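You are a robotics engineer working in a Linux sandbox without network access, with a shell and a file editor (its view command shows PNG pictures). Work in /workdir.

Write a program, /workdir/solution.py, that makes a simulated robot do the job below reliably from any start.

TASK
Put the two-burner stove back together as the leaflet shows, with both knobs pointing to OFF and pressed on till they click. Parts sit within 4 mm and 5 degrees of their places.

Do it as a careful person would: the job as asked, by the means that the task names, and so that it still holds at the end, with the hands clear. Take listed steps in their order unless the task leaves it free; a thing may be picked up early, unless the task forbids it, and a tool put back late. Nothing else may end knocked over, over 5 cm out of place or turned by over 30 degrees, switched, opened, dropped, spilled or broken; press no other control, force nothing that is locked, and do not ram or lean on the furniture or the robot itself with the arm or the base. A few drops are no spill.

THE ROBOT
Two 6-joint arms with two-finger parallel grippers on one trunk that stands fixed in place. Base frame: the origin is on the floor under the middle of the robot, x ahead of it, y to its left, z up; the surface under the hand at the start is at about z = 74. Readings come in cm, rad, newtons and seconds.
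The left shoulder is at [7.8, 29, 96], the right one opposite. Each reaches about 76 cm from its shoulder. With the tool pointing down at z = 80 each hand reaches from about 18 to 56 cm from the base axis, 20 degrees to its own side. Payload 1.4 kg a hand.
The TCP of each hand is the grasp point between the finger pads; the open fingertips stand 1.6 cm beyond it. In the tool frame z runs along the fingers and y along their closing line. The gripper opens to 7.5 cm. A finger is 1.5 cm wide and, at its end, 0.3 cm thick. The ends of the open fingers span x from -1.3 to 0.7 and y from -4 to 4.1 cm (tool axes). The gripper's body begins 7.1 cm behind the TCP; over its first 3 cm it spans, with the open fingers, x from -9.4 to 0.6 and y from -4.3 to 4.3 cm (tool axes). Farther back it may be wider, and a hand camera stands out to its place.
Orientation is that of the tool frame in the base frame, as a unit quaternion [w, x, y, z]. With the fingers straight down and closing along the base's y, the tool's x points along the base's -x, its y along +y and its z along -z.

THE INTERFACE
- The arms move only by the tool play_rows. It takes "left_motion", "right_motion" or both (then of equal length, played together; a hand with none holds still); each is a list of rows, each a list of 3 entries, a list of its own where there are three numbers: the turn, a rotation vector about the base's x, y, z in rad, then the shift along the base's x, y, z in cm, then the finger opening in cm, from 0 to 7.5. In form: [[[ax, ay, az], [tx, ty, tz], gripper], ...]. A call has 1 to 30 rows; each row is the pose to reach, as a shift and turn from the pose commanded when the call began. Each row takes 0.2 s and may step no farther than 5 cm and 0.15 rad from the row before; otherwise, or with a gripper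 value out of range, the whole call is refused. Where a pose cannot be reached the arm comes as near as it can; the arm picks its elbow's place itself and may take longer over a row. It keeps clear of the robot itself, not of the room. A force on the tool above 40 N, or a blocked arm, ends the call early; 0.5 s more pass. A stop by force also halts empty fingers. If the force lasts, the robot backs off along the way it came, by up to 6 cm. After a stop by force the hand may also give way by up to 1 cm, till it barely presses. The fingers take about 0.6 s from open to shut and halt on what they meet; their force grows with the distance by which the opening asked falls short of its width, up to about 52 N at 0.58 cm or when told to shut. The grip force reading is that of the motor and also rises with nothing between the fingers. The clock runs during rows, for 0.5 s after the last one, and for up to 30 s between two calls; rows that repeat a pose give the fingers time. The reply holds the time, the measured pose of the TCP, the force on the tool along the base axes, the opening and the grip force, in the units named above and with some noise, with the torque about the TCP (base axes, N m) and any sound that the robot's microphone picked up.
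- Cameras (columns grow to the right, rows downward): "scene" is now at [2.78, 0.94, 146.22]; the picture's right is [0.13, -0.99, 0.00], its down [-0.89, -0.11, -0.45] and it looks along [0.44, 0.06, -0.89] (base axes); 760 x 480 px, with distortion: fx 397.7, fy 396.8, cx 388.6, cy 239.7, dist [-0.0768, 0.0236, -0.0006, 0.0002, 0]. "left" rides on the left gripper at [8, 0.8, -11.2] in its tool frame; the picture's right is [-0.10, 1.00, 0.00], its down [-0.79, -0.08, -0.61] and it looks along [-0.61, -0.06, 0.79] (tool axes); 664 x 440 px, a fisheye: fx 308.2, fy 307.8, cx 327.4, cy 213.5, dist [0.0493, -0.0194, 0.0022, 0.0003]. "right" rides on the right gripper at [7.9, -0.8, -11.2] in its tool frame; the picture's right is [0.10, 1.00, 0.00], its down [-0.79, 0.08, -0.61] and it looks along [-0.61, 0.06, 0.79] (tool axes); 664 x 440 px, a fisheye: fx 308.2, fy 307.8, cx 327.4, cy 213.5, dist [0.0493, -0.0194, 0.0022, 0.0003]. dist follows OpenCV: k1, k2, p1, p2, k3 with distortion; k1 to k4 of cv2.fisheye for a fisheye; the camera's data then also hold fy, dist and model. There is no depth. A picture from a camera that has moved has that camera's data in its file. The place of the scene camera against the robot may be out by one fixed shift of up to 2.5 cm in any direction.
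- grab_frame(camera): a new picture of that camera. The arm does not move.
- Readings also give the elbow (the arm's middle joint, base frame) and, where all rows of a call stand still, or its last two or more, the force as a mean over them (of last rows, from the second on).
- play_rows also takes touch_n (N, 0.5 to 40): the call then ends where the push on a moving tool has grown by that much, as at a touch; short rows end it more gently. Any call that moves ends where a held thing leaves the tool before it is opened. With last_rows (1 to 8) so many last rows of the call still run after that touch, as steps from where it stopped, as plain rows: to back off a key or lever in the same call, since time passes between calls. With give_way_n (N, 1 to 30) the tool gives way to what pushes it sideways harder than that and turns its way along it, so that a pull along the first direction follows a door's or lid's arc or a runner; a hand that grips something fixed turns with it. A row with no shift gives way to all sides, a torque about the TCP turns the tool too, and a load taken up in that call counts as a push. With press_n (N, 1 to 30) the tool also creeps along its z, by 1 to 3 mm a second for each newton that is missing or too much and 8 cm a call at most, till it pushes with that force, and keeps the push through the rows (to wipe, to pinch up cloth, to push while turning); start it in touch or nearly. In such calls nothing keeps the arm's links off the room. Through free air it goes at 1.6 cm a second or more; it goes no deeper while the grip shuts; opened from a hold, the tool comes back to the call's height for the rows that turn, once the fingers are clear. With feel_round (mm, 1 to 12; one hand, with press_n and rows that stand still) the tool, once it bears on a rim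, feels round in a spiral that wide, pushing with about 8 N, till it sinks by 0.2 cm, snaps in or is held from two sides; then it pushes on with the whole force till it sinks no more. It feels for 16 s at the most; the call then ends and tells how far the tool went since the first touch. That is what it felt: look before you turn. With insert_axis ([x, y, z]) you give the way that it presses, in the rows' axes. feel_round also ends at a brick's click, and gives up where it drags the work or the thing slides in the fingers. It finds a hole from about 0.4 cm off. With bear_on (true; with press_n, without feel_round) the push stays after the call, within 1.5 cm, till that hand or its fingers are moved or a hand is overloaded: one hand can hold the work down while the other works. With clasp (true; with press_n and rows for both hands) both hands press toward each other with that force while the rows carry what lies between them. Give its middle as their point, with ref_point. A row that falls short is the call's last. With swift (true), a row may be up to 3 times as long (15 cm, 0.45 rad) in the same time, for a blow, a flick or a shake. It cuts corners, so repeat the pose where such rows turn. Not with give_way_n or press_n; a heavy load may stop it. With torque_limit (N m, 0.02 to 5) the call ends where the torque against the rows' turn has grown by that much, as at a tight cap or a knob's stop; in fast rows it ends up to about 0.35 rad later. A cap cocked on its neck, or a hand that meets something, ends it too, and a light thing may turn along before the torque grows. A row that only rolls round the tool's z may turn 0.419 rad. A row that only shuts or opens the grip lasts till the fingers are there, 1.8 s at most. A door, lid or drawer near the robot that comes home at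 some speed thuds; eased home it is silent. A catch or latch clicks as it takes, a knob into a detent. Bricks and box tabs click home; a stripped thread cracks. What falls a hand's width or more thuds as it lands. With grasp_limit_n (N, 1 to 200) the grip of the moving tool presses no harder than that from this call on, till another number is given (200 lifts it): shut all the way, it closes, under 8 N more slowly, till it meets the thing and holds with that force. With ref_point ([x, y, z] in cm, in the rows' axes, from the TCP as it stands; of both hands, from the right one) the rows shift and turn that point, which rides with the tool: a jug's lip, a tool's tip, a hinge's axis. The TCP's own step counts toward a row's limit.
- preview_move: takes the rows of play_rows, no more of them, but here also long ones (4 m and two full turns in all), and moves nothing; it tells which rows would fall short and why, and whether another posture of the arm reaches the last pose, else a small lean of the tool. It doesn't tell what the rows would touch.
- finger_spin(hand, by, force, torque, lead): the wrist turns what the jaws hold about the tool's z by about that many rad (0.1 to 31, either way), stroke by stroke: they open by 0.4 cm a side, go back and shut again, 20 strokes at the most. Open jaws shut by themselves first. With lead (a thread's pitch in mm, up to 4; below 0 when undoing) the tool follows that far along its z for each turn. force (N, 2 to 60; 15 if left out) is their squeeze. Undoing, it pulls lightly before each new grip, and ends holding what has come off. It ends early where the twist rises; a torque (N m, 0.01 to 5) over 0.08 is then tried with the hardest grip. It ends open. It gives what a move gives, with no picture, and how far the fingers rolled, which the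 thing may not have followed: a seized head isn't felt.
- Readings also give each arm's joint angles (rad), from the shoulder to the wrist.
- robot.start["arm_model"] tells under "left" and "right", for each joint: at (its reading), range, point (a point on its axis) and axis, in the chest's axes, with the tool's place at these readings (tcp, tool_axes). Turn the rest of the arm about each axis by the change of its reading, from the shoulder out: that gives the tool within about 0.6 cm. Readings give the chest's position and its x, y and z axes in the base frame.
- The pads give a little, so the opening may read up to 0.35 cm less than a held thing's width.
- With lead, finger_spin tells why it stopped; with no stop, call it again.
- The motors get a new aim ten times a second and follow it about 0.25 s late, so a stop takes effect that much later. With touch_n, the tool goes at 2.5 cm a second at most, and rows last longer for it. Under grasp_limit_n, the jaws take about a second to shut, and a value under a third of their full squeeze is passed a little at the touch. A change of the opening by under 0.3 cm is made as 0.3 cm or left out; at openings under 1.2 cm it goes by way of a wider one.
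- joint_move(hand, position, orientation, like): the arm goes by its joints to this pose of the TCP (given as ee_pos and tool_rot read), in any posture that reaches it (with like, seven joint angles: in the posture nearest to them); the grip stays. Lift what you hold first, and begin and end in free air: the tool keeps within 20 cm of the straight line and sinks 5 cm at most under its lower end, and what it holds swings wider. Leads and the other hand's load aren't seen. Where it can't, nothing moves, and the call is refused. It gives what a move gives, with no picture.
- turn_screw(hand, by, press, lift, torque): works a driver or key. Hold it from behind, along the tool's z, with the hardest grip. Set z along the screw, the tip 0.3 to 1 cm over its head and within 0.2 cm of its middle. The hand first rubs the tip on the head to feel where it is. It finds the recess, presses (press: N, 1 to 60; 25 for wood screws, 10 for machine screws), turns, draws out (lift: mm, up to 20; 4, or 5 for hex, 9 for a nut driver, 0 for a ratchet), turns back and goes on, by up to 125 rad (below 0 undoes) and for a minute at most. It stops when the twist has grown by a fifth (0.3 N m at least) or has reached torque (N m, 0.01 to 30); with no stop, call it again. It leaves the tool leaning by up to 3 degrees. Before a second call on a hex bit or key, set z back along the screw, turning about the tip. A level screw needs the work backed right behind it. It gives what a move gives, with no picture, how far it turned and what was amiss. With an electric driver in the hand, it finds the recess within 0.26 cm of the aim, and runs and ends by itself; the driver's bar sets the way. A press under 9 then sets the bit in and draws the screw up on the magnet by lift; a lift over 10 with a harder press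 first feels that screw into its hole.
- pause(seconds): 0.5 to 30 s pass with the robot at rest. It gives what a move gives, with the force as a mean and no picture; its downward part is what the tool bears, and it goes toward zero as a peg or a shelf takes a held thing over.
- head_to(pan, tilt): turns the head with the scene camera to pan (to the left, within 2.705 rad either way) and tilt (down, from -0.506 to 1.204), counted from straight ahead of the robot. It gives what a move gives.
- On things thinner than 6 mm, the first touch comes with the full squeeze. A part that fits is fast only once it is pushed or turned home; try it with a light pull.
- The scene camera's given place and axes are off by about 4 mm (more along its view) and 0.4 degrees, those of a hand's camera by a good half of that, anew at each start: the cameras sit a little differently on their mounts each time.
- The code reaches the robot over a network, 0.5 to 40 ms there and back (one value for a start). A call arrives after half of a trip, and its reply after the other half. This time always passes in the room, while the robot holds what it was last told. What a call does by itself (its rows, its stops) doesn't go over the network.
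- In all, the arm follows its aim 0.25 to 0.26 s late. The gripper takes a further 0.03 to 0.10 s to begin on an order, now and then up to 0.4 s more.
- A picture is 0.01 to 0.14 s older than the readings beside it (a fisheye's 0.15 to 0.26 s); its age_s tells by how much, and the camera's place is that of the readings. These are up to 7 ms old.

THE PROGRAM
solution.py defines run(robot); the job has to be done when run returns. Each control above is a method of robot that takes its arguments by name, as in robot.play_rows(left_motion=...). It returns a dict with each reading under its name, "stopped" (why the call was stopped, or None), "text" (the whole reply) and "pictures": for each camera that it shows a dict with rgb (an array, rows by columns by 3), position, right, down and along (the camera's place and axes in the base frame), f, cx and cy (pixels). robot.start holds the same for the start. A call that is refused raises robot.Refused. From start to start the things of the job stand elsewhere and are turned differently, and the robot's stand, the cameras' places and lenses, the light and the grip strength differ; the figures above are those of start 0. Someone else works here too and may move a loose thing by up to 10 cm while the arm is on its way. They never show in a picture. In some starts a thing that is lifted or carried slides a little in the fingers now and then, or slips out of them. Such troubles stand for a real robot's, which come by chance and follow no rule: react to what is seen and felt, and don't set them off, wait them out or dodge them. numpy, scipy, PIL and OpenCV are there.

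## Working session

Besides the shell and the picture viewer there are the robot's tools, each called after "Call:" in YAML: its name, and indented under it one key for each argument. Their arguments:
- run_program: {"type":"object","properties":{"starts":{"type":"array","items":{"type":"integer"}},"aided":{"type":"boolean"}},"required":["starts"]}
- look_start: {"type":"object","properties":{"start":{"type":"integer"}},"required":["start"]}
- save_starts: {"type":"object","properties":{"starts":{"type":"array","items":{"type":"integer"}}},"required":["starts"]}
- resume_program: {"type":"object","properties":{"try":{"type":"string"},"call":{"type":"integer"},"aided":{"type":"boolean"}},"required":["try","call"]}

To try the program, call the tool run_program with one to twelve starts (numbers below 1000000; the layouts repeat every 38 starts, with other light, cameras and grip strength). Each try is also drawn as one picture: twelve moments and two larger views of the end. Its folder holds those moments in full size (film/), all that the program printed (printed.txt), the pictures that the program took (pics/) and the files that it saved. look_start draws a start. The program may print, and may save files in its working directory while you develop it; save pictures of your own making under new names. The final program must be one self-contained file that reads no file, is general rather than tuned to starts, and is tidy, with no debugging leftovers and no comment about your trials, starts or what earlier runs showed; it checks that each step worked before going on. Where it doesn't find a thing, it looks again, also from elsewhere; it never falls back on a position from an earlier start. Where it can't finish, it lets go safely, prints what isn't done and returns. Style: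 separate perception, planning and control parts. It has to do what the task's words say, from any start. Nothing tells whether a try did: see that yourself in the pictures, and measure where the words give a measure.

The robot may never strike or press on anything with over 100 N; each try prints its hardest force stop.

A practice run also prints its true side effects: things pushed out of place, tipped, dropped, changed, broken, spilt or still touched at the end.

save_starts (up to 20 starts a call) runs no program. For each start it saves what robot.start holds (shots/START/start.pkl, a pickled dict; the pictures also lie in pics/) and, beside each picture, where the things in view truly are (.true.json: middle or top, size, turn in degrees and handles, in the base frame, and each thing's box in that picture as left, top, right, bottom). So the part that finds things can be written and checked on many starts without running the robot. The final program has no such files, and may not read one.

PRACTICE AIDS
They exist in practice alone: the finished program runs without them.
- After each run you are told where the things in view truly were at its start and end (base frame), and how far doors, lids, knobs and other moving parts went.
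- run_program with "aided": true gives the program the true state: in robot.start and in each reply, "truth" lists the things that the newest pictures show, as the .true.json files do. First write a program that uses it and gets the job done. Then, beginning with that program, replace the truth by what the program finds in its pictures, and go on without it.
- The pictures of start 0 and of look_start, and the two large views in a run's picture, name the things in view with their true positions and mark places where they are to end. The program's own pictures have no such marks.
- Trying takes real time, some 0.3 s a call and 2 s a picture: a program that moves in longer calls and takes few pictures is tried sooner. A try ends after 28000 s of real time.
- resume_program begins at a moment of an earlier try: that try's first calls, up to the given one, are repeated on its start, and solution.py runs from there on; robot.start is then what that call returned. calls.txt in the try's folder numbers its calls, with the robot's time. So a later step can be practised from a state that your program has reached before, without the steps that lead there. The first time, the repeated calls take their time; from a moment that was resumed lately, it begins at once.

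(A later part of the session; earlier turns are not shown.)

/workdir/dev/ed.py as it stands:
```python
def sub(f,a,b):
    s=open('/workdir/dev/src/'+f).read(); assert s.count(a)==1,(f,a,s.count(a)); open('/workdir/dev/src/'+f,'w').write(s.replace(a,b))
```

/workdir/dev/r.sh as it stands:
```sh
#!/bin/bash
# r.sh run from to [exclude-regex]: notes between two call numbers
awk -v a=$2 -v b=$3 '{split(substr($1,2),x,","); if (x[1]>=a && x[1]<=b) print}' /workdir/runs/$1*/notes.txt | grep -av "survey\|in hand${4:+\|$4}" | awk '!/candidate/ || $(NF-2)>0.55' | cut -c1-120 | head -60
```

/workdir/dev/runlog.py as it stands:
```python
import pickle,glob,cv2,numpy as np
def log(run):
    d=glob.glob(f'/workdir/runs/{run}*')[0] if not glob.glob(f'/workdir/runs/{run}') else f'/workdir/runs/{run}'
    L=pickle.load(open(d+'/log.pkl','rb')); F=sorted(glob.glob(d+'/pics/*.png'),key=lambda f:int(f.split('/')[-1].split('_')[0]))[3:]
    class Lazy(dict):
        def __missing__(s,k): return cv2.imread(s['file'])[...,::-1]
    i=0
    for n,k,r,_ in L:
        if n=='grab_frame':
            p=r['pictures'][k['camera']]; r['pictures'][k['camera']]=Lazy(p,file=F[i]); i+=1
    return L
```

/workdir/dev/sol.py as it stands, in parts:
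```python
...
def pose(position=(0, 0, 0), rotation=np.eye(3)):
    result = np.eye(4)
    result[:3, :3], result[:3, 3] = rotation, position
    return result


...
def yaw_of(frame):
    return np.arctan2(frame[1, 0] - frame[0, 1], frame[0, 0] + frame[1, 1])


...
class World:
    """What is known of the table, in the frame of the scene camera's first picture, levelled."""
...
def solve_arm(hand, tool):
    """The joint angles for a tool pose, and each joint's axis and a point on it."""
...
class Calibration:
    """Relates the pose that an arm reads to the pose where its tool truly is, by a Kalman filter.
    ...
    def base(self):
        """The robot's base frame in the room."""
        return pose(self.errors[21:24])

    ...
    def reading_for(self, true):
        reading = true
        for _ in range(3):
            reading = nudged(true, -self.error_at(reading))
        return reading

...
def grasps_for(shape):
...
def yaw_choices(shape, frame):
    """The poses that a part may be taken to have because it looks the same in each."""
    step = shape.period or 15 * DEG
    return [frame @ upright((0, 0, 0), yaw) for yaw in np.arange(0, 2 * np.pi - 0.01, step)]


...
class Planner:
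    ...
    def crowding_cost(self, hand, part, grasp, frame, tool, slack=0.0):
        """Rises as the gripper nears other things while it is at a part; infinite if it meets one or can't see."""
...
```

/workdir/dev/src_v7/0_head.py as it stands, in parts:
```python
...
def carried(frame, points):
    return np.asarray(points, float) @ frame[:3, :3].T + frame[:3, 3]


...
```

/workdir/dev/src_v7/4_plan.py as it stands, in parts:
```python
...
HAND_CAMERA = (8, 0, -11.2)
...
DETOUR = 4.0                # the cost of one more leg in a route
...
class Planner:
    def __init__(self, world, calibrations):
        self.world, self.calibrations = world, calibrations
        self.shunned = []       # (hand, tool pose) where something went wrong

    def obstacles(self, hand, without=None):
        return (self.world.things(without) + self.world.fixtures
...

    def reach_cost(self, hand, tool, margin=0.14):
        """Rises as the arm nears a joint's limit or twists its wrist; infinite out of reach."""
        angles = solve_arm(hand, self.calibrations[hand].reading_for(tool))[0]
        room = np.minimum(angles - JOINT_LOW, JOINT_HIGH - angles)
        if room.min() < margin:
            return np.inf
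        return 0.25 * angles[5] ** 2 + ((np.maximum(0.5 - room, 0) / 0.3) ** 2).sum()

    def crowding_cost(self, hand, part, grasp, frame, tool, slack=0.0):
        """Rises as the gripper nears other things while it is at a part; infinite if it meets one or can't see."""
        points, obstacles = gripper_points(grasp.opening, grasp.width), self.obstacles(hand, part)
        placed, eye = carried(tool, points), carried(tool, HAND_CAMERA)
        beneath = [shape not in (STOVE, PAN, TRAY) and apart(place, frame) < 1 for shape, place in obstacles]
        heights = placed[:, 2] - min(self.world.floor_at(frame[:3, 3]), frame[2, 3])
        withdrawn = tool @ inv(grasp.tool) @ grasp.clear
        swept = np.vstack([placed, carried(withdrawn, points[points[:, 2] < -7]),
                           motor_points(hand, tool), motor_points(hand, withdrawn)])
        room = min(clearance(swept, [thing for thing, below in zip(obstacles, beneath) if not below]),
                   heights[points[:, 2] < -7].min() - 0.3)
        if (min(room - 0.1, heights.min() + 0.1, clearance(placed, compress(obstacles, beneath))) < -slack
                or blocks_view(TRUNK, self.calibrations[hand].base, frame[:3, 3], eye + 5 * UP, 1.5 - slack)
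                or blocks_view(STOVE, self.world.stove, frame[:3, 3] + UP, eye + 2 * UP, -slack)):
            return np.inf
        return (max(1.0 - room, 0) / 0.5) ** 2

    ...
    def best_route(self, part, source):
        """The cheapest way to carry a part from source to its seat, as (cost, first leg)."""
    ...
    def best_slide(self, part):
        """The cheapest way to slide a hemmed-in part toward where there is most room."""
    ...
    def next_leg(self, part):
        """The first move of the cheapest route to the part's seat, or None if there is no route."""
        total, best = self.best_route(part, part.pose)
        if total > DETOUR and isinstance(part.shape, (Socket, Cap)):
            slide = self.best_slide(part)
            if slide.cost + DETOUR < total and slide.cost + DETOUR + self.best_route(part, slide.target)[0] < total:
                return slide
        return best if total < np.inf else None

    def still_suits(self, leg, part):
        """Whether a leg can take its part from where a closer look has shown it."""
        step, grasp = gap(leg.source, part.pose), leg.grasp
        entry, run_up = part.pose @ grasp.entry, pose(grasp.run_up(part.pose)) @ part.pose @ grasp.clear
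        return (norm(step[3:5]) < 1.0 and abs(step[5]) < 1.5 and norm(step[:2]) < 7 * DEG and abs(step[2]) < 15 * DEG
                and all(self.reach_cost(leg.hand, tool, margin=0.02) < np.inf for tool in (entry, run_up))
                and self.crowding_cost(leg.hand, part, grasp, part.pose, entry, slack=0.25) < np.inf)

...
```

```bash
cd /workdir/dev; cat src/5_control.py src/6_task.py
```

```text
# ======================================================================================
# Control
# ======================================================================================

class Setback(Exception):
    """A step went wrong in a way that another attempt may mend."""


class Link:
    """Calls the robot and keeps its newest readings."""

    def __init__(self, robot):
        self.robot, self.readings, self.sounds = robot, robot.start, []

    def call(self, name, **arguments):
        try:
            reply = getattr(self.robot, name)(**arguments)
        except self.robot.Refused as refusal:
            raise Setback(refusal) from refusal
        if "left_ee_pos" in reply:
            self.readings = reply
        if reply.get("heard"):
            self.sounds.append(str(reply["heard"]))
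        return reply

    @property
    def clicked(self):
        return any(word in sound for sound in self.sounds for word in ("snap", "click"))

    def view(self, camera):
        return View(self.call("grab_frame", camera=camera)["pictures"][camera])


class Arm:
    """Moves one tool to poses in the room and takes pictures with its camera."""
    ROW_SHIFT, ROW_TURN, ROWS = 3.0, 0.13, 30
    MOST_SAG = np.repeat([5 * DEG, 2.0], 3)

    def __init__(self, link, hand):
        self.link, self.hand = link, hand
        self.calibration = Calibration(hand)
        self.mount_error = np.eye(4)
        self.aim, self.opening = self.reading, min(self.width, 7.5)
        self.sag = np.zeros(6)      # how far from its aim the tool comes to rest

    @property
    def reading(self):
        w, x, y, z = self.link.readings[self.hand + "_tool_rot"]
        return pose(self.link.readings[self.hand + "_ee_pos"], Rotation.from_quat([x, y, z, w]).as_matrix())

    @property
    def tool(self):
        return self.calibration.true_pose(self.reading)

    @property
    def doubt(self):
        return self.calibration.doubt(self.reading)

    @property
    def width(self):
        return self.link.readings[self.hand + "_gripper_width"]

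    def play(self, aims, pace=1.0, **options):
        """Lead the aim through poses as the arm reads them. Returns whether a touch ended the move."""
        rows, last = [], self.aim
        for aim in aims:
            step = gap(last, aim)
            count = int(max(norm(step[:3]) / self.ROW_TURN, norm(step[3:]) / self.ROW_SHIFT) / pace) + 1
            rows += [nudged(last, step * (index + 1) / count) for index in range(count)]
            last = aim
        for first in range(0, len(rows), self.ROWS):
            batch = rows[first:first + self.ROWS]
            motion = [[step[:3].tolist(), step[3:].tolist(), float(self.opening)]
                      for step in (gap(self.aim, row) for row in batch)]
            reply = self.link.call("play_rows", **{self.hand + "_motion": motion}, **options)
            stop = reply["stopped"] or "out of reach" * ("out of reach" in reply["text"])
            self.aim = self.reading if stop else batch[-1]
            if stop and "by as much as was asked" in stop:
                return True
            if stop:
                raise Setback(stop)
        return False

    def follow(self, tools, **options):
        return self.play([nudged(self.calibration.reading_for(tool), -self.sag) for tool in tools], **options)

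    def settle(self, tool, run_up=1.8 * UP, tolerance=0.08):
        """Come slowly to a pose along one line, and again, till the sag on that line is allowed for."""
        for share in (0.9, 0.6, 0.5, 0.5, 0.4):
            self.follow([pose(run_up * rest) @ tool for rest in (1, 1, 0.75, 0.5, 0.25, 0)])
            miss = gap(tool, self.tool)
            self.sag = np.clip(self.sag + share * miss, -self.MOST_SAG, self.MOST_SAG)
            if norm(miss[3:5]) < tolerance and abs(miss[5]) < 0.25 and norm(miss[:3]) < 1 * DEG:
                return

    def lift(self, height, **options):
        self.play([within_reach(self.hand, raised(self.aim, height * share)) for share in (0.33, 0.66, 1)], **options)

    def press(self, force):
        self.play([self.aim] * 10, press_n=force, insert_axis=[0, 0, -1])

    def grip(self, opening, **options):
        self.opening = float(np.clip(opening, 0, 7.5))
        self.play([self.aim], **options)

    def come_to_rest(self):
        for _ in range(5):
            before = self.reading
            self.link.call("pause", seconds=0.5)
            if norm(gap(before, self.reading)[3:]) < 0.15:
                return

    def look(self, calibrate_mount=False):
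        """A picture from the hand, placed in the room as well as the calibration allows."""
        self.come_to_rest()                         # the picture is older than the readings
        view, fingers = self.link.view(self.hand), Fingers(self.width)
        view.camera = inv(self.reading) @ view.camera
        if calibrate_mount:
            sighting = fit(view, alone(fingers), np.eye(4), spread(0.15, 0.15, 0.2, 0.2), pivot=view.eye)
            if sighting.score > 0.7:
                self.mount_error = inv(sighting.pose)
        view.camera = self.mount_error @ view.camera
        for hull in fingers.hulls():
            view.leave_out(hull)
        view.camera = self.tool @ view.camera
        return view

    def correct(self, view, correction, doubt_left):
        """Take in that the newest view, and the tool with it, truly lies elsewhere."""
        self.calibration.learn(self.reading, correction @ self.tool, doubt_left)
        view.camera = correction @ view.camera


# ======================================================================================
# The task
# ======================================================================================

TRIAL_OFFSETS = np.array([(0, 0), (0, 0), (0, 0), (0.2, 0), (-0.2, 0), (0, 0.2), (0, -0.2)])
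ATTEMPTS = 20


class Unfinished(Exception):
    """The job can't be taken any further."""


@dataclass
class Load:
    part: Part
    grasp: Grasp
    held: np.ndarray            # the part's pose in the tool's frame
    origin: np.ndarray          # where it was taken from


def facing_like(shape, frame, wanted):
    """A part's pose, turned about its own axis as near to a wanted yaw as its symmetry allows."""
    miss = wrapped(yaw_of(wanted) - yaw_of(frame))
    return frame @ upright((0, 0, 0), miss - (wrapped(miss, shape.period) if shape.period else 0))


class Job:
    def __init__(self, robot):
        self.link = Link(robot)
        self.arms = {hand: Arm(self.link, hand) for hand in SIDE}
        self.world = self.planner = self.working = self.load = None

    def run(self):
        for arm in self.arms.values():
            self.park(arm)
        self.map_table()
        for hand in SIDE:
            self.calibrate(self.take_turn(hand))
        for part in self.world.parts:
            self.install(part)
        for part in self.doubtful_parts():
            part.seated = False
            self.install(part)

    # ---- getting about

    def park(self, arm):
        """Lift a hand and swing it aside, out of the other's way and the scene camera's view."""
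        spot = np.array([13, 48 * SIDE[arm.hand], 99])
        end = pose(spot, tool_rotation(bearing(arm.hand, spot)))
        for height in (95, 99, 103):
            with suppress(Setback):
                arm.play(sum(arch(arm.hand, arm.reading, end, height), []))
                return
        raise Unfinished(f"the {arm.hand} arm is blocked")

    def take_turn(self, hand):
        if self.working not in (None, hand):
            self.park(self.arms[self.working])
        self.working = hand
        return self.arms.get(hand)

    def travel(self, arm, end):
        points, load = gripper_points(arm.opening, arm.opening), self.load
        if load is not None:
            points = np.vstack([points, carried(load.held, underside_points(load.part.shape))])
        aims = self.planner.path(arm.hand, arm.tool, end, points)
        if aims is None:
            raise Setback("no clear way for the hand")
        arm.play(aims, pace=1.0 if load is None else 0.7)

    # ---- looking from above

    def scene_view(self, pan):
        self.take_turn(None)
        self.link.call("head_to", pan=pan, tilt=1.0)
        return self.link.view("scene")

    def map_table(self):
        for pan in (0.0, 0.25, -0.25):
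            view = self.scene_view(pan)
            stove = find_stove_from_above(view)
            if stove.score > 0.5:
                break
        else:
            raise Unfinished("the stove isn't in sight")
        world = self.world = World(levelled(stove.pose))
        view.camera = world.stove @ inv(stove.pose) @ view.camera
        world.fixtures = [(TRAY, frame) for frame in find_trays(view, world.stove)] + [(LEAFLET, find_leaflet(view, world.stove))]
        survey(view, world, world.parts)
        self.planner = Planner(world, {hand: arm.calibration for hand, arm in self.arms.items()})

    def placed_scene_view(self, pan):
        """A scene picture whose camera is placed by the stove, unless the stove itself has moved."""
        view, world = self.scene_view(pan), self.world
        stove = fit(view, world.assembly(), world.stove, spread(0.4, 0.4, 0.5, 0.5))
        note("scene", pan, stove.score, gap(world.stove, stove.pose) * KK)
        if stove.score > 0.4:
            view.camera = world.stove @ inv(stove.pose) @ view.camera
        elif (stove := find_stove_from_above(view)).score > 0.45:
            world.move_stove(upright(np.r_[stove.pose[:2, 3], world.stove[2, 3]], yaw_of(stove.pose)))
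        return view

    def look_over_table(self, pan=0.0):
        view = self.placed_scene_view(pan)
        survey(view, self.world, [part for part in self.world.parts if not part.seated and not part.home])

    def doubtful_parts(self):
        """Those uppermost parts that the scene camera doesn't show in their places."""
        view, world = self.placed_scene_view(0.0), self.world
        covered = [part.base for part in world.parts]
        return [part for part in world.parts if part not in covered and not shows_in_place(view, world, part)]

    # ---- looking from a hand

    def calibrate(self, arm):
        """Look at the stove from several postures to learn where the hand truly is."""
        sign, world, sightings = SIDE[arm.hand], self.world, 0
        for x, y, height, yaw, tilt in ((-8, 12, 14, -15, 0), (-5, 6, 11, -10, 20), (-6, 16, 11, -75, 0), (-8, 6, 11, 25, 0)):
            spot = carried(world.stove, (x, sign * y, height))
            tools = [pose(spot + back * (arm_base(arm.hand) - spot) * (1, 1, 0), tool_rotation(sign * yaw * DEG, tilt * DEG))
                     for back in (0, 0.1, 0.2, 0.3)]
            with suppress(Setback):
                self.travel(arm, min(tools, key=lambda tool: round(min(self.planner.reach_cost(arm.hand, tool), 99) / 2)))
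            view = arm.look(calibrate_mount=not sightings)
            stove = fit(view, alone(STOVE), world.stove, arm.doubt, pivot=arm.tool[:3, 3], reaches=(3, 2),
                        start=find_stove_from_hand(view, world.stove).pose)
            note("calibrate", arm.hand, stove.score, gap(arm.tool, world.stove @ inv(stove.pose) @ arm.tool) * KK)
            if stove.score > 0.55:
                arm.correct(view, world.stove @ inv(stove.pose), stove.covariance)
                sightings += 1
        if sightings < 2:
            raise Unfinished(f"the {arm.hand} hand's camera doesn't find the stove")

    def register(self, arm, view, part, place):
        """Correct the arm and its view by the stove, its pans and what a part, now at place, is to rest on."""
        world = self.world
        marks = [other for other in world.parts if other is part.base or other.shape is PAN and other.seated]
        landmarks = alone(STOVE) + [(other.shape, inv(world.stove) @ other.pose) for other in marks]
        blockers = [(other.shape, other.pose) for other in world.parts
                    if other.pose is not None and other not in (part, *marks)] + [(part.shape, place)]
        stove = fit_from_around(view, landmarks, world.stove, arm.doubt, blockers, arm.tool[:3, 3], enough=0.6, sizes=(2,))
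        note("  stove", gap(arm.tool, world.stove @ inv(stove.pose) @ arm.tool) * KK, stove.score, stove.seen)
        if stove.score > 0.45:
            arm.correct(view, world.stove @ inv(stove.pose), stove.covariance)
        return stove.score > 0.45

    def watch_load(self, arm, over_stove=True):
        """Measure how the held part sits in the fingers. Returns whether the stove was recognised."""
        view, tool, load = arm.look(), arm.tool, self.load
        if not load.grasp.holds(arm.width):
            raise Setback("it has slipped in the fingers")
        seen = follow_held(view, load.part.shape, tool @ load.held, load.grasp.doubt(tool), tool)
        if seen is not None:
            load.held = inv(tool) @ seen
        return over_stove and self.register(arm, view, load.part, tool @ load.held)

    def locate(self, part, hint):
        """Look for a part till it shows: near a hint with a hand, from above, then everywhere with the hands."""
        spots = [carried(self.world.stove, (x, y, 0)) for x, y in ((22, -38), (-3, -42), (0, 0), (-3, 42), (22, 38))]
        yaws = 0.0, 0.6, -0.6
        looks = [partial(self.look_from_hand, part, hint, yaw) for yaw in yaws if hint is not None]
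        looks += [partial(self.look_over_table, pan) for pan in (0.0, 0.5, -0.5)]
        looks += [partial(self.look_from_hand, part, spot, yaw) for yaw, spot in product(yaws, spots)]
        for look in looks:
            with suppress(Setback):
                look()
            if part.pose is not None:
                return
        raise Unfinished(f"the {part.name} isn't in sight")

    def look_from_hand(self, part, spot, yaw):
        arm = self.take_turn("left" if spot[1] > 0 else "right")
        spot, heading = np.r_[spot[:2], self.world.floor_at(spot)], bearing(arm.hand, spot) + yaw
        arm.opening = 7.5
        self.travel(arm, within_reach(arm.hand, pose(spot + turn(UP * heading) @ (-9, 0, 15), tool_rotation(heading, 20 * DEG))))
        part.pose = find_part(arm.look(), self.world, part, spot, 20)

    # ---- one part

    def install(self, part):
        hint = None
        for _ in range(ATTEMPTS):
            if part.pose is None:
                self.locate(part, hint)
            leg = self.planner.next_leg(part)
            if leg is None:
                note("no route for", part.name, part.pose[:3, 3])
                hint, part.pose = part.pose[:3, 3], None
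                continue
            note("==", part.name, leg.hand, "final" if leg.final else "slide" if leg.sliding else "rest", "cost", leg.cost, "tilt", np.arccos(-leg.grasp.tool[2, 2]) / DEG, "w", leg.grasp.width, leg.grasp.shove, "yaws", yaw_of(leg.source) / DEG, yaw_of(leg.target) / DEG)
            arm = self.take_turn(leg.hand)
            try:
                if self.approach(arm, part, leg):
                    self.move(arm, part, leg)
                hint = leg.target[:3, 3]
            except Setback as reason:
                note("SETBACK", str(reason)[:80], arm.width)
                self.planner.shun(leg)
                hint = (leg.source if self.load is None else arm.tool @ self.load.held)[:3, 3]
                self.recover(arm)
                self.look_over_table()
            if part.seated:
                return
        raise Unfinished(f"the {part.name} can't be brought to its place")

    def approach(self, arm, part, leg):
        """Bring the open fingers up to a part. Returns False if the leg doesn't suit what shows there."""
        shape, grasp, world = part.shape, leg.grasp, self.world
        arm.opening = grasp.opening
        self.travel(arm, raised(leg.source @ grasp.clear, 4))
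        view = arm.look()
        if part.home and self.register(arm, view, part, part.pose) and self.accept(view, part):
            return False
        seen = find_part(view, world, part, part.pose[:3, 3])
        if self.as_planned(part, seen, leg):
            arm.settle(part.pose @ grasp.clear, grasp.run_up(part.pose), 0.3)
            view = arm.look()
            seen = follow_part(view, shape, part.pose, spread(2, 5, 0.3, 0.3), world.things(without=part))
            return self.as_planned(part, find_part(view, world, part, part.pose[:3, 3]) if seen is None else seen, leg)
        return False

    def as_planned(self, part, seen, leg):
        """Note where a part was seen. Returns whether the leg can still take it from there."""
        if seen is None:
            self.world.misses.append((part.shape, part.pose))
            part.pose, part.home = None, False
            raise Setback("it isn't where it was")
        part.pose = facing_like(part.shape, as_it_lies(seen), leg.source)
        note("  seen", gap(leg.source, part.pose) * KK)
        return self.planner.still_suits(leg, part)

    def move(self, arm, part, leg):
        arm.settle(part.pose @ leg.grasp.clear, leg.grasp.run_up(part.pose), 0.15)
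        arm.follow([part.pose @ leg.grasp.entry], pace=0.16, touch_n=12)
        note("  at it", gap(part.pose @ leg.grasp.entry, arm.tool) * KK)
        part.home = False
        if leg.sliding:
            self.slide(arm, part, pose((leg.target - leg.source)[:3, 3]))
        else:
            self.pick(arm, part, leg.grasp)
            self.put(arm, leg.target, leg.final)

    @staticmethod
    def slide(arm, part, shift):
        """Draw a part along with the fingertips pressed lightly on its top."""
        part.pose = shift @ part.pose
        arm.play([arm.aim] * 10 + [shift @ arm.aim], pace=0.1, press_n=4, insert_axis=[0, 0, -1])
        arm.lift(3, pace=0.4)

    def pick(self, arm, part, grasp):
        origin = part.pose
        arm.grip(0)
        note("  grip", "width", arm.width, grasp.width)
        if not grasp.holds(arm.width):
            raise Setback("the fingers have missed it")
        self.load, part.pose = Load(part, grasp, inv(grasp.tool) @ pose(grasp.lift), origin @ pose(AHEAD * grasp.shove)), None
        arm.lift(3)
        self.watch_load(arm, over_stove=False)
        note("  in hand", gap(origin, origin @ grasp.tool @ self.load.held) * KK)

    def put(self, arm, goal, final):
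        """Carry the held part to a place on the stove, let go of it and look at it."""
        part = self.load.part
        hover = (part.plunge if final else 0.3) + 0.55
        self.travel(arm, raised(goal @ inv(self.load.held), hover + LOOK_HEIGHT))
        recognised = self.watch_load(arm)
        if final:
            part.home = self.seat(arm, goal, hover, recognised)
        else:
            self.set_down(arm, goal)
        self.release(arm, goal)
        view = arm.look()
        self.register(arm, view, part, goal)
        if not self.accept(view, part):
            part.pose = find_part(view, self.world, part, goal[:3, 3])

    def accept(self, view, part):
        """Take a part as seated if it went home and the picture agrees."""
        seen = see_seated(view, self.world, part) if part.home else None
        if seen is not None:
            part.pose, part.seated = seen, True
        return part.seated

    def line_up(self, arm, goal):
        """Bring the held part to a pose, by sight. Returns whether the stove was recognised."""
        recognised = False
        for _ in range(3):
            arm.settle(goal @ inv(self.load.held))
            recognised |= self.watch_load(arm)
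            miss = gap(arm.tool @ self.load.held, goal)
            note("  servo", miss * KK)
            if norm(miss[3:5]) < 0.13 and abs(miss[5]) < 0.4 and norm(miss[:3]) < 2.5 * DEG:
                break
        return recognised

    def seat(self, arm, goal, hover, recognised):
        """Lower the held part into its seat. Returns whether it went home."""
        load, plunge, drift = self.load, self.load.part.plunge, np.zeros(2)
        for trial in TRIAL_OFFSETS:
            offset = trial - drift
            if not (self.line_up(arm, pose(np.r_[offset, hover]) @ goal) or recognised):
                raise Setback("the stove isn't where it was")
            self.link.sounds.clear()
            arm.follow([pose(np.r_[offset, -0.15]) @ goal @ inv(load.held)], pace=0.16, touch_n=12)
            miss = self.way_left(arm, goal)
            if 0.5 * plunge <= miss[2] < 0.9 * plunge and norm(miss[:2] - offset) < 0.45:     # caught on its way in
                arm.play([pose(np.r_[miss[:2] - offset, -miss[2] - 0.15]) @ arm.aim], pace=0.16, touch_n=12)
                miss = self.way_left(arm, goal)
            if miss[2] < 0.5 * plunge:
                return load.part.shape is not KNOB or self.press_on(arm)
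            drift = np.clip(drift + 0.6 * (miss[:2] - trial), -0.4, 0.4)
            arm.lift(hover + 0.5, pace=0.3)
        raise Setback("it doesn't go down")

    def way_left(self, arm, goal):
        """Where the held part shows, as a shift from its goal."""
        self.watch_load(arm)
        note("  down", gap(goal, arm.tool @ self.load.held) * KK, self.link.readings[arm.hand + "_contact_force"])
        return gap(goal, arm.tool @ self.load.held)[3:]

    def press_on(self, arm):
        """Push a knob down its stem and ease off again. Returns whether it clicked."""
        for force in (20, 26, 30):
            if not self.link.clicked:
                arm.press(force)
        arm.press(4)
        return self.link.clicked

    def set_down(self, arm, place):
        """Stand the held part on a level surface."""
        arm.settle(raised(place, 1.0) @ inv(self.load.held), tolerance=0.3)
        arm.follow([raised(place, -0.3) @ inv(self.load.held)], pace=0.16, touch_n=12)

    def release(self, arm, place):
        load, self.load = self.load, None
        load.part.pose = place
        if load.grasp.lift[2] > 0:
            arm.follow([raised(arm.tool, load.grasp.lift[2])])
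        arm.grip(min(load.grasp.opening, arm.width + 1.4))
        arm.play([within_reach(arm.hand, pose(place[:3, :3] @ load.grasp.way_out) @ arm.aim)], pace=0.4)
        arm.lift(3, pace=0.4)

    def recover(self, arm):
        """After a setback: put what is still held back, or else down where it is, and draw away."""
        load = self.load
        if self.is_holding(arm):
            with suppress(Setback):
                arm.lift(2, pace=0.4)
                self.travel(arm, raised(load.origin, 3) @ inv(load.held))
                self.set_down(arm, load.origin)
                self.release(arm, load.origin)
        if self.is_holding(arm):
            point = (arm.tool @ load.held)[:3, 3]
            with suppress(Setback):
                arm.play([raised(arm.aim, self.world.floor_at(point) - point[2])], pace=0.16, touch_n=12)
        self.load = None
        with suppress(Setback):
            arm.grip(max(arm.opening, arm.width + 1.4))
            arm.play([within_reach(arm.hand, arm.aim @ pose(-2 * UP))], pace=0.4)
        with suppress(Setback):
            arm.lift(3)

    def is_holding(self, arm):
        return self.load is not None and arm.width > self.load.grasp.width / 2


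def run(robot):
    job = Job(robot)
    try:
        job.run()
    except (Unfinished, Setback) as reason:
        parts = parts_in_order() if job.world is None else job.world.parts
        print(f"Stopped: {reason}. Not in place:", ", ".join(part.name for part in parts if not part.seated))
    with suppress(Unfinished):
        job.take_turn(None)
```

```bash
cd /workdir/dev; cat upto.py; echo ------; cat replay.py; echo -----; cat tail.py; echo ----; cat build.sh final.sh; ls ../runs | tail -30
```

```text
"""upto.py run call: replay a try up to a call and pickle the world and calibrations as plain data."""
import sys,pickle,types,os,numpy as np
from runlog import log
run,upto=sys.argv[1],int(sys.argv[2])
d=f'/workdir/runs/{run}'; L=log(run); m=types.ModuleType('m'); sys.modules['m']=m
exec(compile(open(d+'/solution.py').read(),'old','exec'),m.__dict__)
class R:
    i=0; Refused=RuntimeError
    start=pickle.load(open(f"/workdir/shots/{run.split('start')[1]}/start.pkl",'rb'))
    def __getattr__(s,n):
        def f(**k):
            if R.i>=upto or L[R.i][0]!=n: raise KeyboardInterrupt(f'stop at {R.i}')
            R.i+=1; return L[R.i-1][2]
        return f
job=m.Job(R()); S=[]
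nl=m.Planner.next_leg
def next_leg(pl,part):
    w=pl.world
    S.append(dict(call=R.i,name=part.name,stove=w.stove.copy(),fixtures=[('TRAY' if s is m.TRAY else 'LEAFLET',p) for s,p in w.fixtures],parts={p.name:(None if p.pose is None else p.pose.copy(),p.seated) for p in w.parts},
      cal={h:(c.errors.copy(),c.covariance.copy(),c.sighted_at.copy()) for h,c in pl.calibrations.items()}))
    return nl(pl,part)
m.Planner.next_leg=next_leg
try: job.run()
except BaseException as e: print(repr(e))
pickle.dump(S,open(d+'/plans.pkl','wb'))
------
"""replay.py run... : re-run a try's own program on its logged replies and save the perception cases."""
import sys,glob,pickle,types,os,numpy as np
from runlog import log
def replay(run):
    d=f'/workdir/runs/{run}'; L=log(run); m=types.ModuleType('m'); sys.modules['m']=m
    exec(compile(open(d+'/solution.py').read(),'old','exec'),m.__dict__)
    key={m.STOVE:'STOVE',m.TRAY:'TRAY',m.LEAFLET:'LEAFLET',m.PAN:'PAN',m.SUPPORT:'SUPPORT',m.KNOB:'KNOB'}
    for n in ('CUP','RING','CAP'):
        for s in m.SIDE: key[getattr(m,n)[s]]=f"{n}['{s}']"
    class R:
        i=0; pic=-1; last=None; Refused=RuntimeError
        start=pickle.load(open(d+'/start.pkl' if os.path.exists(d+'/start.pkl') else f"/workdir/shots/{run.split('start')[1]}/start.pkl",'rb'))
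        def __getattr__(s,n):
            def f(**k):
                if R.i>=min(len(L),int(os.environ.get("UPTO",9999))) or L[R.i][0]!=n: raise KeyboardInterrupt(f'diverged at {R.i}')
                r=L[R.i][2]; R.i+=1
                if n=='grab_frame': R.pic+=1; R.picture=dict(r['pictures'][k['camera']]); R.cam=k['camera']; R.truth=r.get('truth')
                else: R.last=r
                return r
            return f
    job=m.Job(R()); C=[]
    def grab(kind,view,**k):
        w=job.world
        C.append(dict(kind=kind,run=run,pic=R.pic,picture=R.picture,camera=view.camera.copy(),hand=R.cam,truth=R.truth,reading=job.arms[R.cam].reading if R.cam!='scene' else None,
            tool=job.arms[R.cam].tool if R.cam!='scene' else None,doubt=job.arms[R.cam].doubt if R.cam!='scene' else None,width=R.last.get(R.cam+'_gripper_width'),stove=w.stove.copy(),fixtures=[(key[s],p) for s,p in w.fixtures],
            parts={p.name:(None if p.pose is None else p.pose.copy(),p.seated) for p in w.parts},**k))
    fp,fo,su=m.find_part,m.follow_part,m.survey
    def find_part(view,world,part,*a,**k):
        grab('find',view,name=part.name,args=a); r=fp(view,world,part,*a,**k); C[-1]['result']=r; return r
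    def follow_part(view,shape,expected,doubt,blockers=(),pivot=None):
        grab('follow',view,shape=key[shape],expected=expected,prior=doubt,blockers=[(key[s],p) for s,p in blockers],pivot=pivot); r=fo(view,shape,expected,doubt,blockers,pivot); C[-1]['result']=r; return r
    def survey(view,world,wanted):
        grab('survey',view,names=[p.name for p in wanted]); return su(view,world,wanted)
    m.find_part,m.follow_part,m.survey=find_part,follow_part,survey
    co=m.Arm.correct
    def correct(arm,view,correction,left):
        cam=correction@view.camera; true=correction@arm.tool
        s=m.fit(view,m.alone(m.STOVE),np.linalg.inv(correction)@job.world.stove,m.spread(2,2,1,1),[(p.shape,np.linalg.inv(correction)@p.pose) for p in job.world.parts if p.pose is not None],arm.tool[:3,3],(2,2))
        if s.score: C.append(dict(kind='cal',run=run,pic=R.pic,hand=arm.hand,reading=arm.reading,true=job.world.stove@np.linalg.inv(s.pose)@arm.tool,cov=s.covariance,score=s.score,width=arm.width,model=arm.tool,joints=R.last[arm.hand+'_joint angles']))
        co(arm,view,correction,left)
    m.Arm.correct=correct
    try: job.run()
    except (KeyboardInterrupt,Exception) as e: print(run,R.i,len(L),repr(e)[:80])
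    pickle.dump(C,open(d+'/cases.pkl','wb'))
if __name__=='__main__':
    for r in sys.argv[1:]: replay(r)
-----

# ---------------- DEV TAIL ----------------
import pickle, traceback, time
KK = np.r_[[1 / DEG] * 3, 1, 1, 1]
np.set_printoptions(precision=2, suppress=True, linewidth=200)
_LOG, _OUT, _TRUTH = [], [], {}
def note(*a):
    _OUT.append(f"[{len(_LOG)},{sum(e[0]=='grab_frame' for e in _LOG)-1}] " + " ".join(f"{x:.2f}" if isinstance(x, (float, np.floating)) else str(x) for x in a))
class _Rec:
    def __init__(s, r): s.r = r; s.start = r.start; s.Refused = r.Refused
    def __getattr__(s, n):
        def f(**k):
            r = getattr(s.r, n)(**k); _LOG.append((n, k, dict(r, pictures={c: {a: b for a, b in p.items() if a != 'rgb'} for c, p in (r.get('pictures') or {}).items()}), None))
            for t in r.get('truth') or []:
                if t['name'] in ('two-burner stove', 'stove leaflet') or 'tray' in t['name']: continue
                old = _TRUTH.setdefault(t['name'], [])
                if n == 'grab_frame' and not any(np.allclose(o, t['centre'], atol=.3) for o in old):
                    if len(_LOG) > 30: note('      T', t['name'], t['centre'], t.get('tilt'))
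                    old.append(t['centre'])
            extra = [l for l in r.get('text', '').split('\n') if any(w in l.lower() for w in ('sound', 'heard', 'click', 'thud', 'reach', 'slid', 'left the'))]
            extra = [l for l in extra if l != r.get('stopped')]
            if r.get('stopped') or extra: note('   !!', n, (r.get('stopped') or '').split(';')[0], extra)
            return r
        return f
_run = run
def run(robot):
    try: _run(_Rec(robot))
    except Exception: print(traceback.format_exc()[-1500:])
    finally:
        note('cpu', time.process_time())
        open('notes.txt', 'w').write('\n'.join(_OUT) + '\n'); pickle.dump(_LOG, open('log.pkl', 'wb'))
----
#!/bin/bash
# build.sh [extra dev files] : sources + dev tail (+ extras) -> solution.py and dev/sol.py
cd /workdir/dev; cat src/[0-9]_*.py tail.py > sol.py; cat sol.py "$@" > ../solution.py; python -c "import sys; sys.path.insert(0,'/workdir'); import solution"
#!/bin/bash
# final.sh : sources without notes -> dev/final.py
cd /workdir/dev; cat src/[0-9]_*.py | grep -v '^ *note(' > final.py; python -m pyflakes final.py 2>/dev/null; python -c "import final"; wc -l final.py
023_start46
023_start47
023_start50
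023_start51
023_start54
023_start7
024_start101
024_start45
024_start51
024_start76
024_start78
024_start79
024_start86
024_start87
024_start90
024_start91
024_start94
024_start98
026_start101
026_start114
026_start115
026_start119
026_start120
026_start122
026_start128
026_start130
026_start136
026_start139
026_start45
026_start78
```

```bash
cd /workdir/dev; time python upto.py 026_start130 293; ./r.sh 026_start130 255 330 | cut -c1-200
```

```text
KeyboardInterrupt('stop at 293')
[258,59]   candidate small flame ring [ 75.1  -37.62  73.9 ] 0.71 1.00 0.97
[258,59]   seen [ 0.    0.   -0.    0.83 -0.41 -0.61]
[262,60]   follow Socket [-0.06  0.39 -0.    0.14 -0.12  0.11] 0.77 1.00
[262,60]   seen [ 0.    0.   -0.    0.97 -0.53 -0.49]
[262,60] no route for small flame ring [ 75.23 -37.74  74.01]
[265,61]   candidate small flame ring [ 75.2  -37.61  73.95] 0.78 1.00 1.28
[265,61] no route for small flame ring [ 75.2  -37.61  73.95]
[268,62]   candidate small flame ring [ 75.22 -37.63  73.94] 0.78 1.00 1.15
[268,62] no route for small flame ring [ 75.22 -37.63  73.94]
[271,63]   candidate small flame ring [ 75.33 -37.78  74.01] 0.73 1.00 0.88
[271,63] no route for small flame ring [ 75.33 -37.78  74.01]
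[274,64]   candidate small flame ring [ 75.2  -37.84  73.9 ] 0.71 1.00 1.54
[274,64] no route for small flame ring [ 75.2  -37.84  73.9 ]
[277,65]   candidate small flame ring [ 75.14 -37.96  74.  ] 0.79 1.00 1.29
[277,65] no route for small flame ring [ 75.14 -37.96  74.  ]
[280,66]   candidate small flame ring [ 75.2  -37.91  73.95] 0.78 1.00 1.21
[280,66] no route for small flame ring [ 75.2  -37.91  73.95]
[283,67]   candidate small flame ring [ 75.18 -37.85  74.01] 0.77 1.00 1.04
[283,67] no route for small flame ring [ 75.18 -37.85  74.01]
[286,68]   candidate small flame ring [ 75.33 -37.75  73.99] 0.72 1.00 1.54
[286,68] no route for small flame ring [ 75.33 -37.75  73.99]
[289,69]   candidate small flame ring [ 75.13 -37.74  73.99] 0.73 1.00 1.00
[289,69] no route for small flame ring [ 75.13 -37.74  73.99]
[292,70]   candidate small flame ring [ 75.26 -37.72  74.1 ] 0.73 1.00 1.30
[292,70] == small flame ring right rest cost 14.94 tilt 45.00 w 1.44 1.50 yaws -0.01 -45.02
[295,71]   candidate small flame ring [ 74.88 -37.74  73.91] 0.75 1.00 1.71
[295,71]   seen [ 0.    0.    0.   -0.38 -0.02 -0.19]
[298,72]   follow Socket [ 0.04  0.05 -0.04  0.01  0.26  0.01] 0.60 0.89
[298,72]   seen [ 0.    0.   -0.   -0.37  0.24 -0.18]
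[300,72]   at it [-0.03 -0.01  0.2   0.13 -0.07  0.07]
[301,72]   grip width 1.45 1.44
[304,73]       T small flame ring [76.8, -38.7, 76.6] 7
[304,73]   follow Socket [ 0.62  6.58 -0.54 -0.23 -0.05 -0.26] 0.75 0.67
[308,74]       T small flame ring [39.4, -14.8, 87.6] 1
[308,74]   follow Socket [-1.29 -0.24  0.8   0.04  0.1  -0.08] 0.71 0.64
[308,74]   stove [-0.11  0.05 -0.02  0.05  0.   -0.04] 0.54 0.19
[317,75]       T small flame ring [39.5, -15.2, 81.0] 0
[317,75]   stove [ 0.03 -0.03 -0.05 -0.01 -0.08 -0.02] 0.56 0.32
[317,75]   candidate small flame ring [ 38.93 -14.24  80.65] 0.79 0.90 1.66
[317,75] == small flame ring right final cost 1.08 tilt 15.00 w 4.80 0.00 yaws 29.98 14.98
[320,76]   candidate small flame ring [ 38.83 -14.24  80.72] 0.84 1.00 2.36
[320,76]   seen [ 0.    0.   -0.   -0.1  -0.    0.06]
[323,77]   follow Socket [-0.96  1.63 -0.    0.04 -0.09 -0.11] 0.81 1.00
[323,77]   seen [ 0.    0.   -0.   -0.06 -0.09 -0.05]
[325,77]   at it [ 0.04  0.08  0.21 -0.03 -0.03 -0.  ]
[326,77]   grip width 4.71 4.80
[329,78]       T small flame ring [39.5, -15.4, 83.7] 0
[329,78]   follow Socket [-0.67  0.88 -0.09  0.11 -0.02 -0.03] 0.73 0.76
real	2m17.803s
user	2m17.319s
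sys	0m0.376s
```

```bash
cd /workdir/dev; cat > planload.py <<'EOF'
import pickle, numpy as np
import sol as m
def load(run, index):
    S=pickle.load(open(f'/workdir/runs/{run}/plans.pkl','rb'))
    s=S[index] if isinstance(index,int) else [x for x in S if x['call']==index[0]][0]
    w=m.World(s['stove']); w.fixtures=[(getattr(m,n),p) for n,p in s['fixtures']]
    for p in w.parts: p.pose,p.seated=s['parts'][p.name]
    cal={h:m.Calibration(h) for h in m.SIDE}
    for h,c in cal.items(): c.errors,c.covariance,c.sighted_at=s['cal'][h]
    return m.Planner(w,cal),[p for p in w.parts if p.name==s['name']][0]
EOF
cat > t1.py <<'EOF'
from planload import *
pl,part=load('026_start130',(265,))
print(part.name,part.pose[:3,3],pl.calibrations['right'].base[:3,3], pl.world.stove[:3,3])
for s,p in pl.world.fixtures: print(type(s).__name__,p[:3,3],m.yaw_of(p)/m.DEG)
for p in pl.world.parts: print(p.name,None if p.pose is None else p.pose[:3,3],p.seated)
hand='right'
for g in m.grasps_for(part.shape):
    best=[]
    for ch in m.yaw_choices(part.shape,part.pose):
        tool=ch@g.entry
        ang=m.solve_arm(hand,pl.calibrations[hand].reading_for(tool))[0]
        room=np.minimum(ang-m.JOINT_LOW,m.JOINT_HIGH-ang)
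        if room.min()>-0.05:
            sl=next((s for s in np.arange(0,1.5,0.05) if pl.crowding_cost(hand,part,g,part.pose,tool,s)<np.inf),9)
            best.append((round(m.yaw_of(ch)/m.DEG),round(room.min(),2),int(room.argmin()),round(sl,2)))
    if best: print(round(np.arccos(-g.tool[2,2])/m.DEG),round(g.width,2),g.shove,round(g.cost,1),best)
EOF
./build.sh; python t1.py
```

```text
small flame ring [ 75.2  -37.61  73.95] [-0.22  0.95  0.4 ] [47.94 -1.95 80.71]
Tray [53.54 42.02 74.38] -4.537542771759204
Tray [ 52.49 -45.64  74.4 ] -1.087824807109073
Leaflet [66.55  1.38 77.11] -3.698439770852726
left drip pan [51.13 10.16 80.69] True
right drip pan [ 51.28 -13.89  80.69] True
large burner cup [51.22 10.15 80.93] True
small burner cup [ 51.14 -13.96  80.93] True
large flame ring [51.23 10.2  82.37] True
small flame ring [ 75.2  -37.61  73.95] False
large burner cap [ 53.16 -33.71  74.91] False
small burner cap [47.92 32.04 74.91] False
left pan support [62.78 46.45 74.91] False
right pan support [ 61.45 -51.15  74.91] False
left knob [38.75 29.55 74.91] False
right knob [ 36.7  -38.46  74.91] False
52 4.8 0.0 4.3 [(0, np.float64(0.04), 2, np.float64(0.0)), (-15, np.float64(0.04), 2, np.float64(0.0))]
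45 1.44 0 5.5 [(0, np.float64(0.25), 2, np.float64(0.35)), (-30, np.float64(0.19), 5, np.float64(0.3)), (-15, np.float64(0.42), 2, np.float64(0.35))]
45 1.44 0.8 6.7 [(0, np.float64(0.13), 2, np.float64(0.25)), (-30, np.float64(0.19), 5, np.float64(0.3)), (-15, np.float64(0.33), 2, np.float64(0.35))]
45 1.44 1.5 7.7 [(0, np.float64(-0.0), 2, np.float64(0.15)), (-30, np.float64(0.19), 5, np.float64(0.15)), (-15, np.float64(0.24), 2, np.float64(0.35))]
45 1.44 2.2 8.8 [(-30, np.float64(0.13), 2, np.float64(0.15)), (-15, np.float64(0.13), 2, np.float64(0.15))]
54 1.44 0 6.6 [(0, np.float64(0.51), 2, np.float64(0.35)), (15, np.float64(0.17), 2, np.float64(0.35)), (-45, np.float64(-0.03), 5, np.float64(0.6)), (-30, np.float64(0.23), 5, np.float64(0.3)), (-15, np.float64(0.44), 5, np.float64(0.35))]
54 1.44 0.8 7.8 [(0, np.float64(0.44), 2, np.float64(0.3)), (15, np.float64(0.05), 2, np.float64(0.3)), (-45, np.float64(-0.02), 5, np.float64(0.3)), (-30, np.float64(0.23), 5, np.float64(0.3)), (-15, np.float64(0.44), 5, np.float64(0.35))]
54 1.44 1.5 8.8 [(0, np.float64(0.36), 2, np.float64(0.35)), (-45, np.float64(-0.01), 5, np.float64(0.3)), (-30, np.float64(0.23), 5, np.float64(0.35)), (-15, np.float64(0.44), 5, np.float64(0.35))]
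54 1.44 2.2 9.9 [(0, np.float64(0.28), 2, np.float64(0.3)), (-45, np.float64(-0.01), 5, np.float64(0.25)), (-30, np.float64(0.24), 5, np.float64(0.25)), (-15, np.float64(0.44), 2, np.float64(0.25))]
45 1.44 0 5.5 [(0, np.float64(0.41), 2, np.float64(0.35)), (15, np.float64(0.17), 5, np.float64(0.35)), (-15, np.float64(0.23), 2, np.float64(0.35))]
45 1.44 0.8 6.7 [(0, np.float64(0.32), 2, np.float64(0.25)), (15, np.float64(0.18), 5, np.float64(0.3)), (-15, np.float64(0.11), 2, np.float64(0.3))]
45 1.44 1.5 7.7 [(0, np.float64(0.23), 2, np.float64(0.15)), (15, np.float64(0.18), 5, np.float64(0.35)), (-15, np.float64(-0.04), 2, np.float64(0.15))]
45 1.44 2.2 8.8 [(0, np.float64(0.12), 2, np.float64(0.0)), (15, np.float64(0.14), 2, np.float64(0.15))]
54 1.44 0 6.6 [(0, np.float64(0.43), 5, np.float64(0.35)), (15, np.float64(0.21), 5, np.float64(0.35)), (30, np.float64(-0.04), 5, np.float64(0.3)), (-30, np.float64(0.13), 2, np.float64(0.35)), (-15, np.float64(0.5), 2, np.float64(0.35))]
54 1.44 0.8 7.8 [(0, np.float64(0.43), 5, np.float64(0.3)), (15, np.float64(0.22), 5, np.float64(0.35)), (30, np.float64(-0.03), 5, np.float64(0.25)), (-30, np.float64(-0.01), 2, np.float64(0.25)), (-15, np.float64(0.42), 2, np.float64(0.3))]
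54 1.44 1.5 8.8 [(0, np.float64(0.43), 5, np.float64(0.35)), (15, np.float64(0.22), 5, np.float64(0.3)), (30, np.float64(-0.02), 5, np.float64(0.35)), (-15, np.float64(0.34), 2, np.float64(0.35))]
54 1.44 2.2 9.9 [(0, np.float64(0.43), 5, np.float64(0.35)), (15, np.float64(0.22), 5, np.float64(0.25)), (30, np.float64(-0.02), 5, np.float64(0.3)), (-15, np.float64(0.26), 2, np.float64(0.35))]
```

```bash
cd /workdir/dev; cat > e1.py <<'EOF'
from ed import sub
sub('4_plan.py','''        self.shunned = []       # (hand, tool pose) where something went wrong
''','''        self.shunned = []       # (hand, tool pose) where something went wrong
        self.leeway = 0.0       # how much of the usual margins the newest plan gives up
''')
sub('4_plan.py','''    def reach_cost(self, hand, tool, margin=0.14):''','''    def reach_cost(self, hand, tool, leeway=0.0):''')
sub('4_plan.py','''        if room.min() < margin:
''','''        if room.min() < max(0.14 - 0.12 * (self.leeway + leeway), 0.01):
''')
sub('4_plan.py','''    def crowding_cost(self, hand, part, grasp, frame, tool, slack=0.0):''','''    def crowding_cost(self, hand, part, grasp, frame, tool, leeway=0.0):''')
sub('4_plan.py','''        placed, eye = carried(tool, points), carried(tool, HAND_CAMERA)
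''','''        placed, eye, slack = carried(tool, points), carried(tool, HAND_CAMERA), 0.25 * (self.leeway + leeway)
''')
sub('4_plan.py','''        total, best = self.best_route(part, part.pose)
        if total > DETOUR and isinstance(part.shape, (Socket, Cap)):
            slide = self.best_slide(part)
            if slide.cost + DETOUR < total and slide.cost + DETOUR + self.best_route(part, slide.target)[0] < total:
                return slide
        return best if total < np.inf else None
''','''        for leeway in (0.0, 0.6, 1.2):
            self.leeway = leeway
            total, best = self.best_route(part, part.pose)
            if total > DETOUR and isinstance(part.shape, (Socket, Cap)):
                slide = self.best_slide(part)
                if slide.cost + DETOUR < total and slide.cost + DETOUR + self.best_route(part, slide.target)[0] < total:
                    return slide
            if total < np.inf:
                return best
        return None
''')
sub('4_plan.py','''self.reach_cost(leg.hand, tool, margin=0.02)''','''self.reach_cost(leg.hand, tool, leeway=1)''')
sub('4_plan.py','''part.pose, entry, slack=0.25)''','''part.pose, entry, leeway=1)''')
sub('6_task.py','''            if 0.5 * plunge <= miss[2] < 0.9 * plunge''','''            if down <= miss[2] < 0.9 * plunge''')
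sub('6_task.py','''            if miss[2] < 0.5 * plunge:
''','''            if miss[2] < down:
''')
sub('6_task.py','''        load, plunge, drift = self.load, self.load.part.plunge, np.zeros(2)
''','''        load, plunge, drift = self.load, self.load.part.plunge, np.zeros(2)
        down = max(0.5 * plunge, 0.3)
''')
EOF
PYTHONPATH=. python e1.py; ./build.sh; cat > t1.py <<'EOF'
from planload import *
import time
for c in (262,265,271,277,286):
    pl,part=load('026_start130',(c,)); t=time.time()
    leg=pl.next_leg(part)
    print(c,pl.leeway,leg and (leg.hand,leg.cost,leg.sliding,leg.grasp.width,leg.grasp.shove,np.arccos(-leg.grasp.tool[2,2])/m.DEG,m.yaw_of(leg.source)/m.DEG),time.time()-t)
EOF
python t1.py; cat slips.py; python slips.py 02[0-6]_start* 2>&1 | tail -50
```

```text
262 0.6 ('right', np.float64(15.587410158468606), False, np.float64(1.442497833620557), 1.5, np.float64(45.00000000000001), np.float64(-0.0005568493990838377)) 14.36906385421753
265 0.6 ('right', np.float64(15.995872181005014), False, np.float64(1.442497833620557), 1.5, np.float64(45.00000000000001), np.float64(-0.010521266730495624)) 14.525684595108032
271 0.6 ('right', np.float64(15.749364290598736), False, np.float64(1.442497833620557), 1.5, np.float64(45.00000000000001), np.float64(-0.0036202239752447093)) 15.355241775512695
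277 0.6 ('right', np.float64(15.609244553984267), False, np.float64(1.442497833620557), 1.5, np.float64(45.00000000000001), np.float64(-0.014365554443295589)) 15.187262058258057
286 0.6 ('right', np.float64(15.850224260276095), False, np.float64(1.442497833620557), 1.5, np.float64(45.00000000000001), np.float64(-0.0064976630222308325)) 15.15887975692749
import sys,os,re,glob,pickle,numpy as np
n=0
for d in sorted(sum((glob.glob(f'/workdir/runs/{p}_*') for p in sys.argv[1:]),[])):
    if not os.path.exists(d+'/log.pkl'): continue
    n+=1
    lines=open(d+'/notes.txt').read().split('\n'); name=None
    for j,line in enumerate(lines):
        mm=re.search(r'== (.*) (left|right) (final|rest|slide).* tilt (\S+) w (\S+)',line)
        if mm: name=mm.groups()
        if 'SETBACK' in line and ('left the tool' in line or 'slipped' in line):
            kind=name[0].split()[-1]
            before=[l for l in lines[:j] if ' T ' in l and kind in l][-1:]
            after=[l for l in lines[j:j+25] if ' T ' in l and kind in l][:1]
            print(os.path.basename(d),name,lines[j].split()[0],re.search(r'row \d+|slipped',line)[0],[re.sub(r'.*T [a-z ]*','',b) for b in before+after],'FAIL' if os.path.getsize(d+'/printed.txt')>5 else '')
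print(n,'runs')
0 runs
```

```bash
cd /workdir/dev; python slips.py 013 014 015 016 017 018 019 020 021 022 023 024 025 026 2>&1 | cut -c1-220 | tail -50; ./r.sh 026_start115 248 300 | cut -c1-180
```

```text
Traceback (most recent call last):
  File "/workdir/dev/slips.py", line 11, in <module>
    kind=name[0].split()[-1]
         ~~~~^^^
TypeError: 'NoneType' object is not subscriptable
[249,60]   follow Cap [ 0.11  0.19 -0.1  -0.04 -0.1  -0.1 ] 0.65 1.00
[249,60]   seen [ 0.    0.    0.   -0.04 -0.09 -0.06]
[251,60]   at it [-0.33 -0.14 -0.33 -0.04 -0.07  0.05]
[252,60]   grip width 6.05 6.20
[255,61]       T large burner cap [32.1, -34.9, 77.8] 1
[255,61]   follow Cap [ 0.15  0.67 -0.29 -0.12 -0.13 -0.02] 0.82 0.73
[256,61]    !! play_rows stopped in row 10 (right hand): the held thing left the tool []
[256,61] SETBACK stopped in row 10 (right hand): the held thing left the tool; the commanded pose 0.00
[262,62]       T large burner cap [32.6, -36.1, 75.0] 180
[262,62] scene 0.00 0.74 [ 0.02  0.02 -0.02 -0.09  0.01  0.07]
[262,62] == large burner cap right final cost 1.89 tilt 27.00 w 6.20 0.00 yaws 45.00 76.32
[265,63]   candidate large burner cap [ 32.99 -37.05  74.88] 0.65 0.89 1.00
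[265,63]   seen [ 0.    0.    0.    0.18 -0.28 -0.46]
[269,64]   follow Cap [-0.93  0.5  -0.   -0.01 -0.05 -0.02] 0.65 0.86
[269,64]   seen [ 0.    0.   -0.    0.17 -0.33 -0.48]
[271,64]   at it [ 0.01 -0.39 -0.02  0.02  0.    0.09]
[272,64]   grip width 5.99 6.20
[275,65]       T large burner cap [32.5, -36.0, 77.6] 179
[275,65]   follow Cap [-0.91  1.52  0.13 -0.06  0.05 -0.16] 0.77 0.73
[279,66]       T large burner cap [44.5, 9.4, 91.0] 179
[279,66]   follow Cap [ 0.25 -0.29  0.02  0.02  0.12 -0.06] 0.80 0.74
[279,66]   stove [ 0.08 -0.09  0.01  0.02 -0.03  0.03] 0.69 0.34
[283,67]       T large burner cap [44.6, 9.2, 85.1] 180
[283,67]   follow Cap [-0.07  0.02  0.05 -0.01  0.03  0.03] 0.75 0.73
[283,67]   stove [-0.09 -0.1   0.07  0.03  0.01 -0.04] 0.72 0.25
[283,67]   servo [ 0.12  0.11 -0.1   0.02  0.04  0.02]
[286,68]       T large burner cap [44.7, 9.3, 84.2] 180
[286,68]   follow Cap [ 0.14 -0.13  0.06 -0.02 -0.02 -0.03] 0.68 0.74
[286,68]   stove [-0.04 -0.03  0.02 -0.    0.01  0.06] 0.74 0.22
[286,68]   down [-0.05 -0.42  0.14  0.03  0.01  0.1 ] [0.7, 0.1, 2.3]
[291,69]   stove [-0.05 -0.   -0.05  0.04 -0.04 -0.08] 0.75 0.23
[291,69]   follow Cap [-0.03 -0.02 -0.    0.03  0.09  0.04] 0.51 0.88
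[291,69]   seat large burner cap [-0.03 -0.02 -0.    0.03  0.09  0.04]
[291,69] == small burner cap left final cost 2.34 tilt 32.00 w 5.00 0.00 yaws -59.99 -43.68
[297,70]   candidate small burner cap [41.68 26.91 75.32] 0.80 1.00 1.57
[297,70]   seen [ 0.    0.    0.   -0.08 -0.2  -0.02]
[300,71]   follow Cap [ 1.11  0.51 -0.   -0.01 -0.05 -0.04] 0.61 1.00
[300,71]   seen [ 0.    0.    0.   -0.08 -0.25 -0.06]
```

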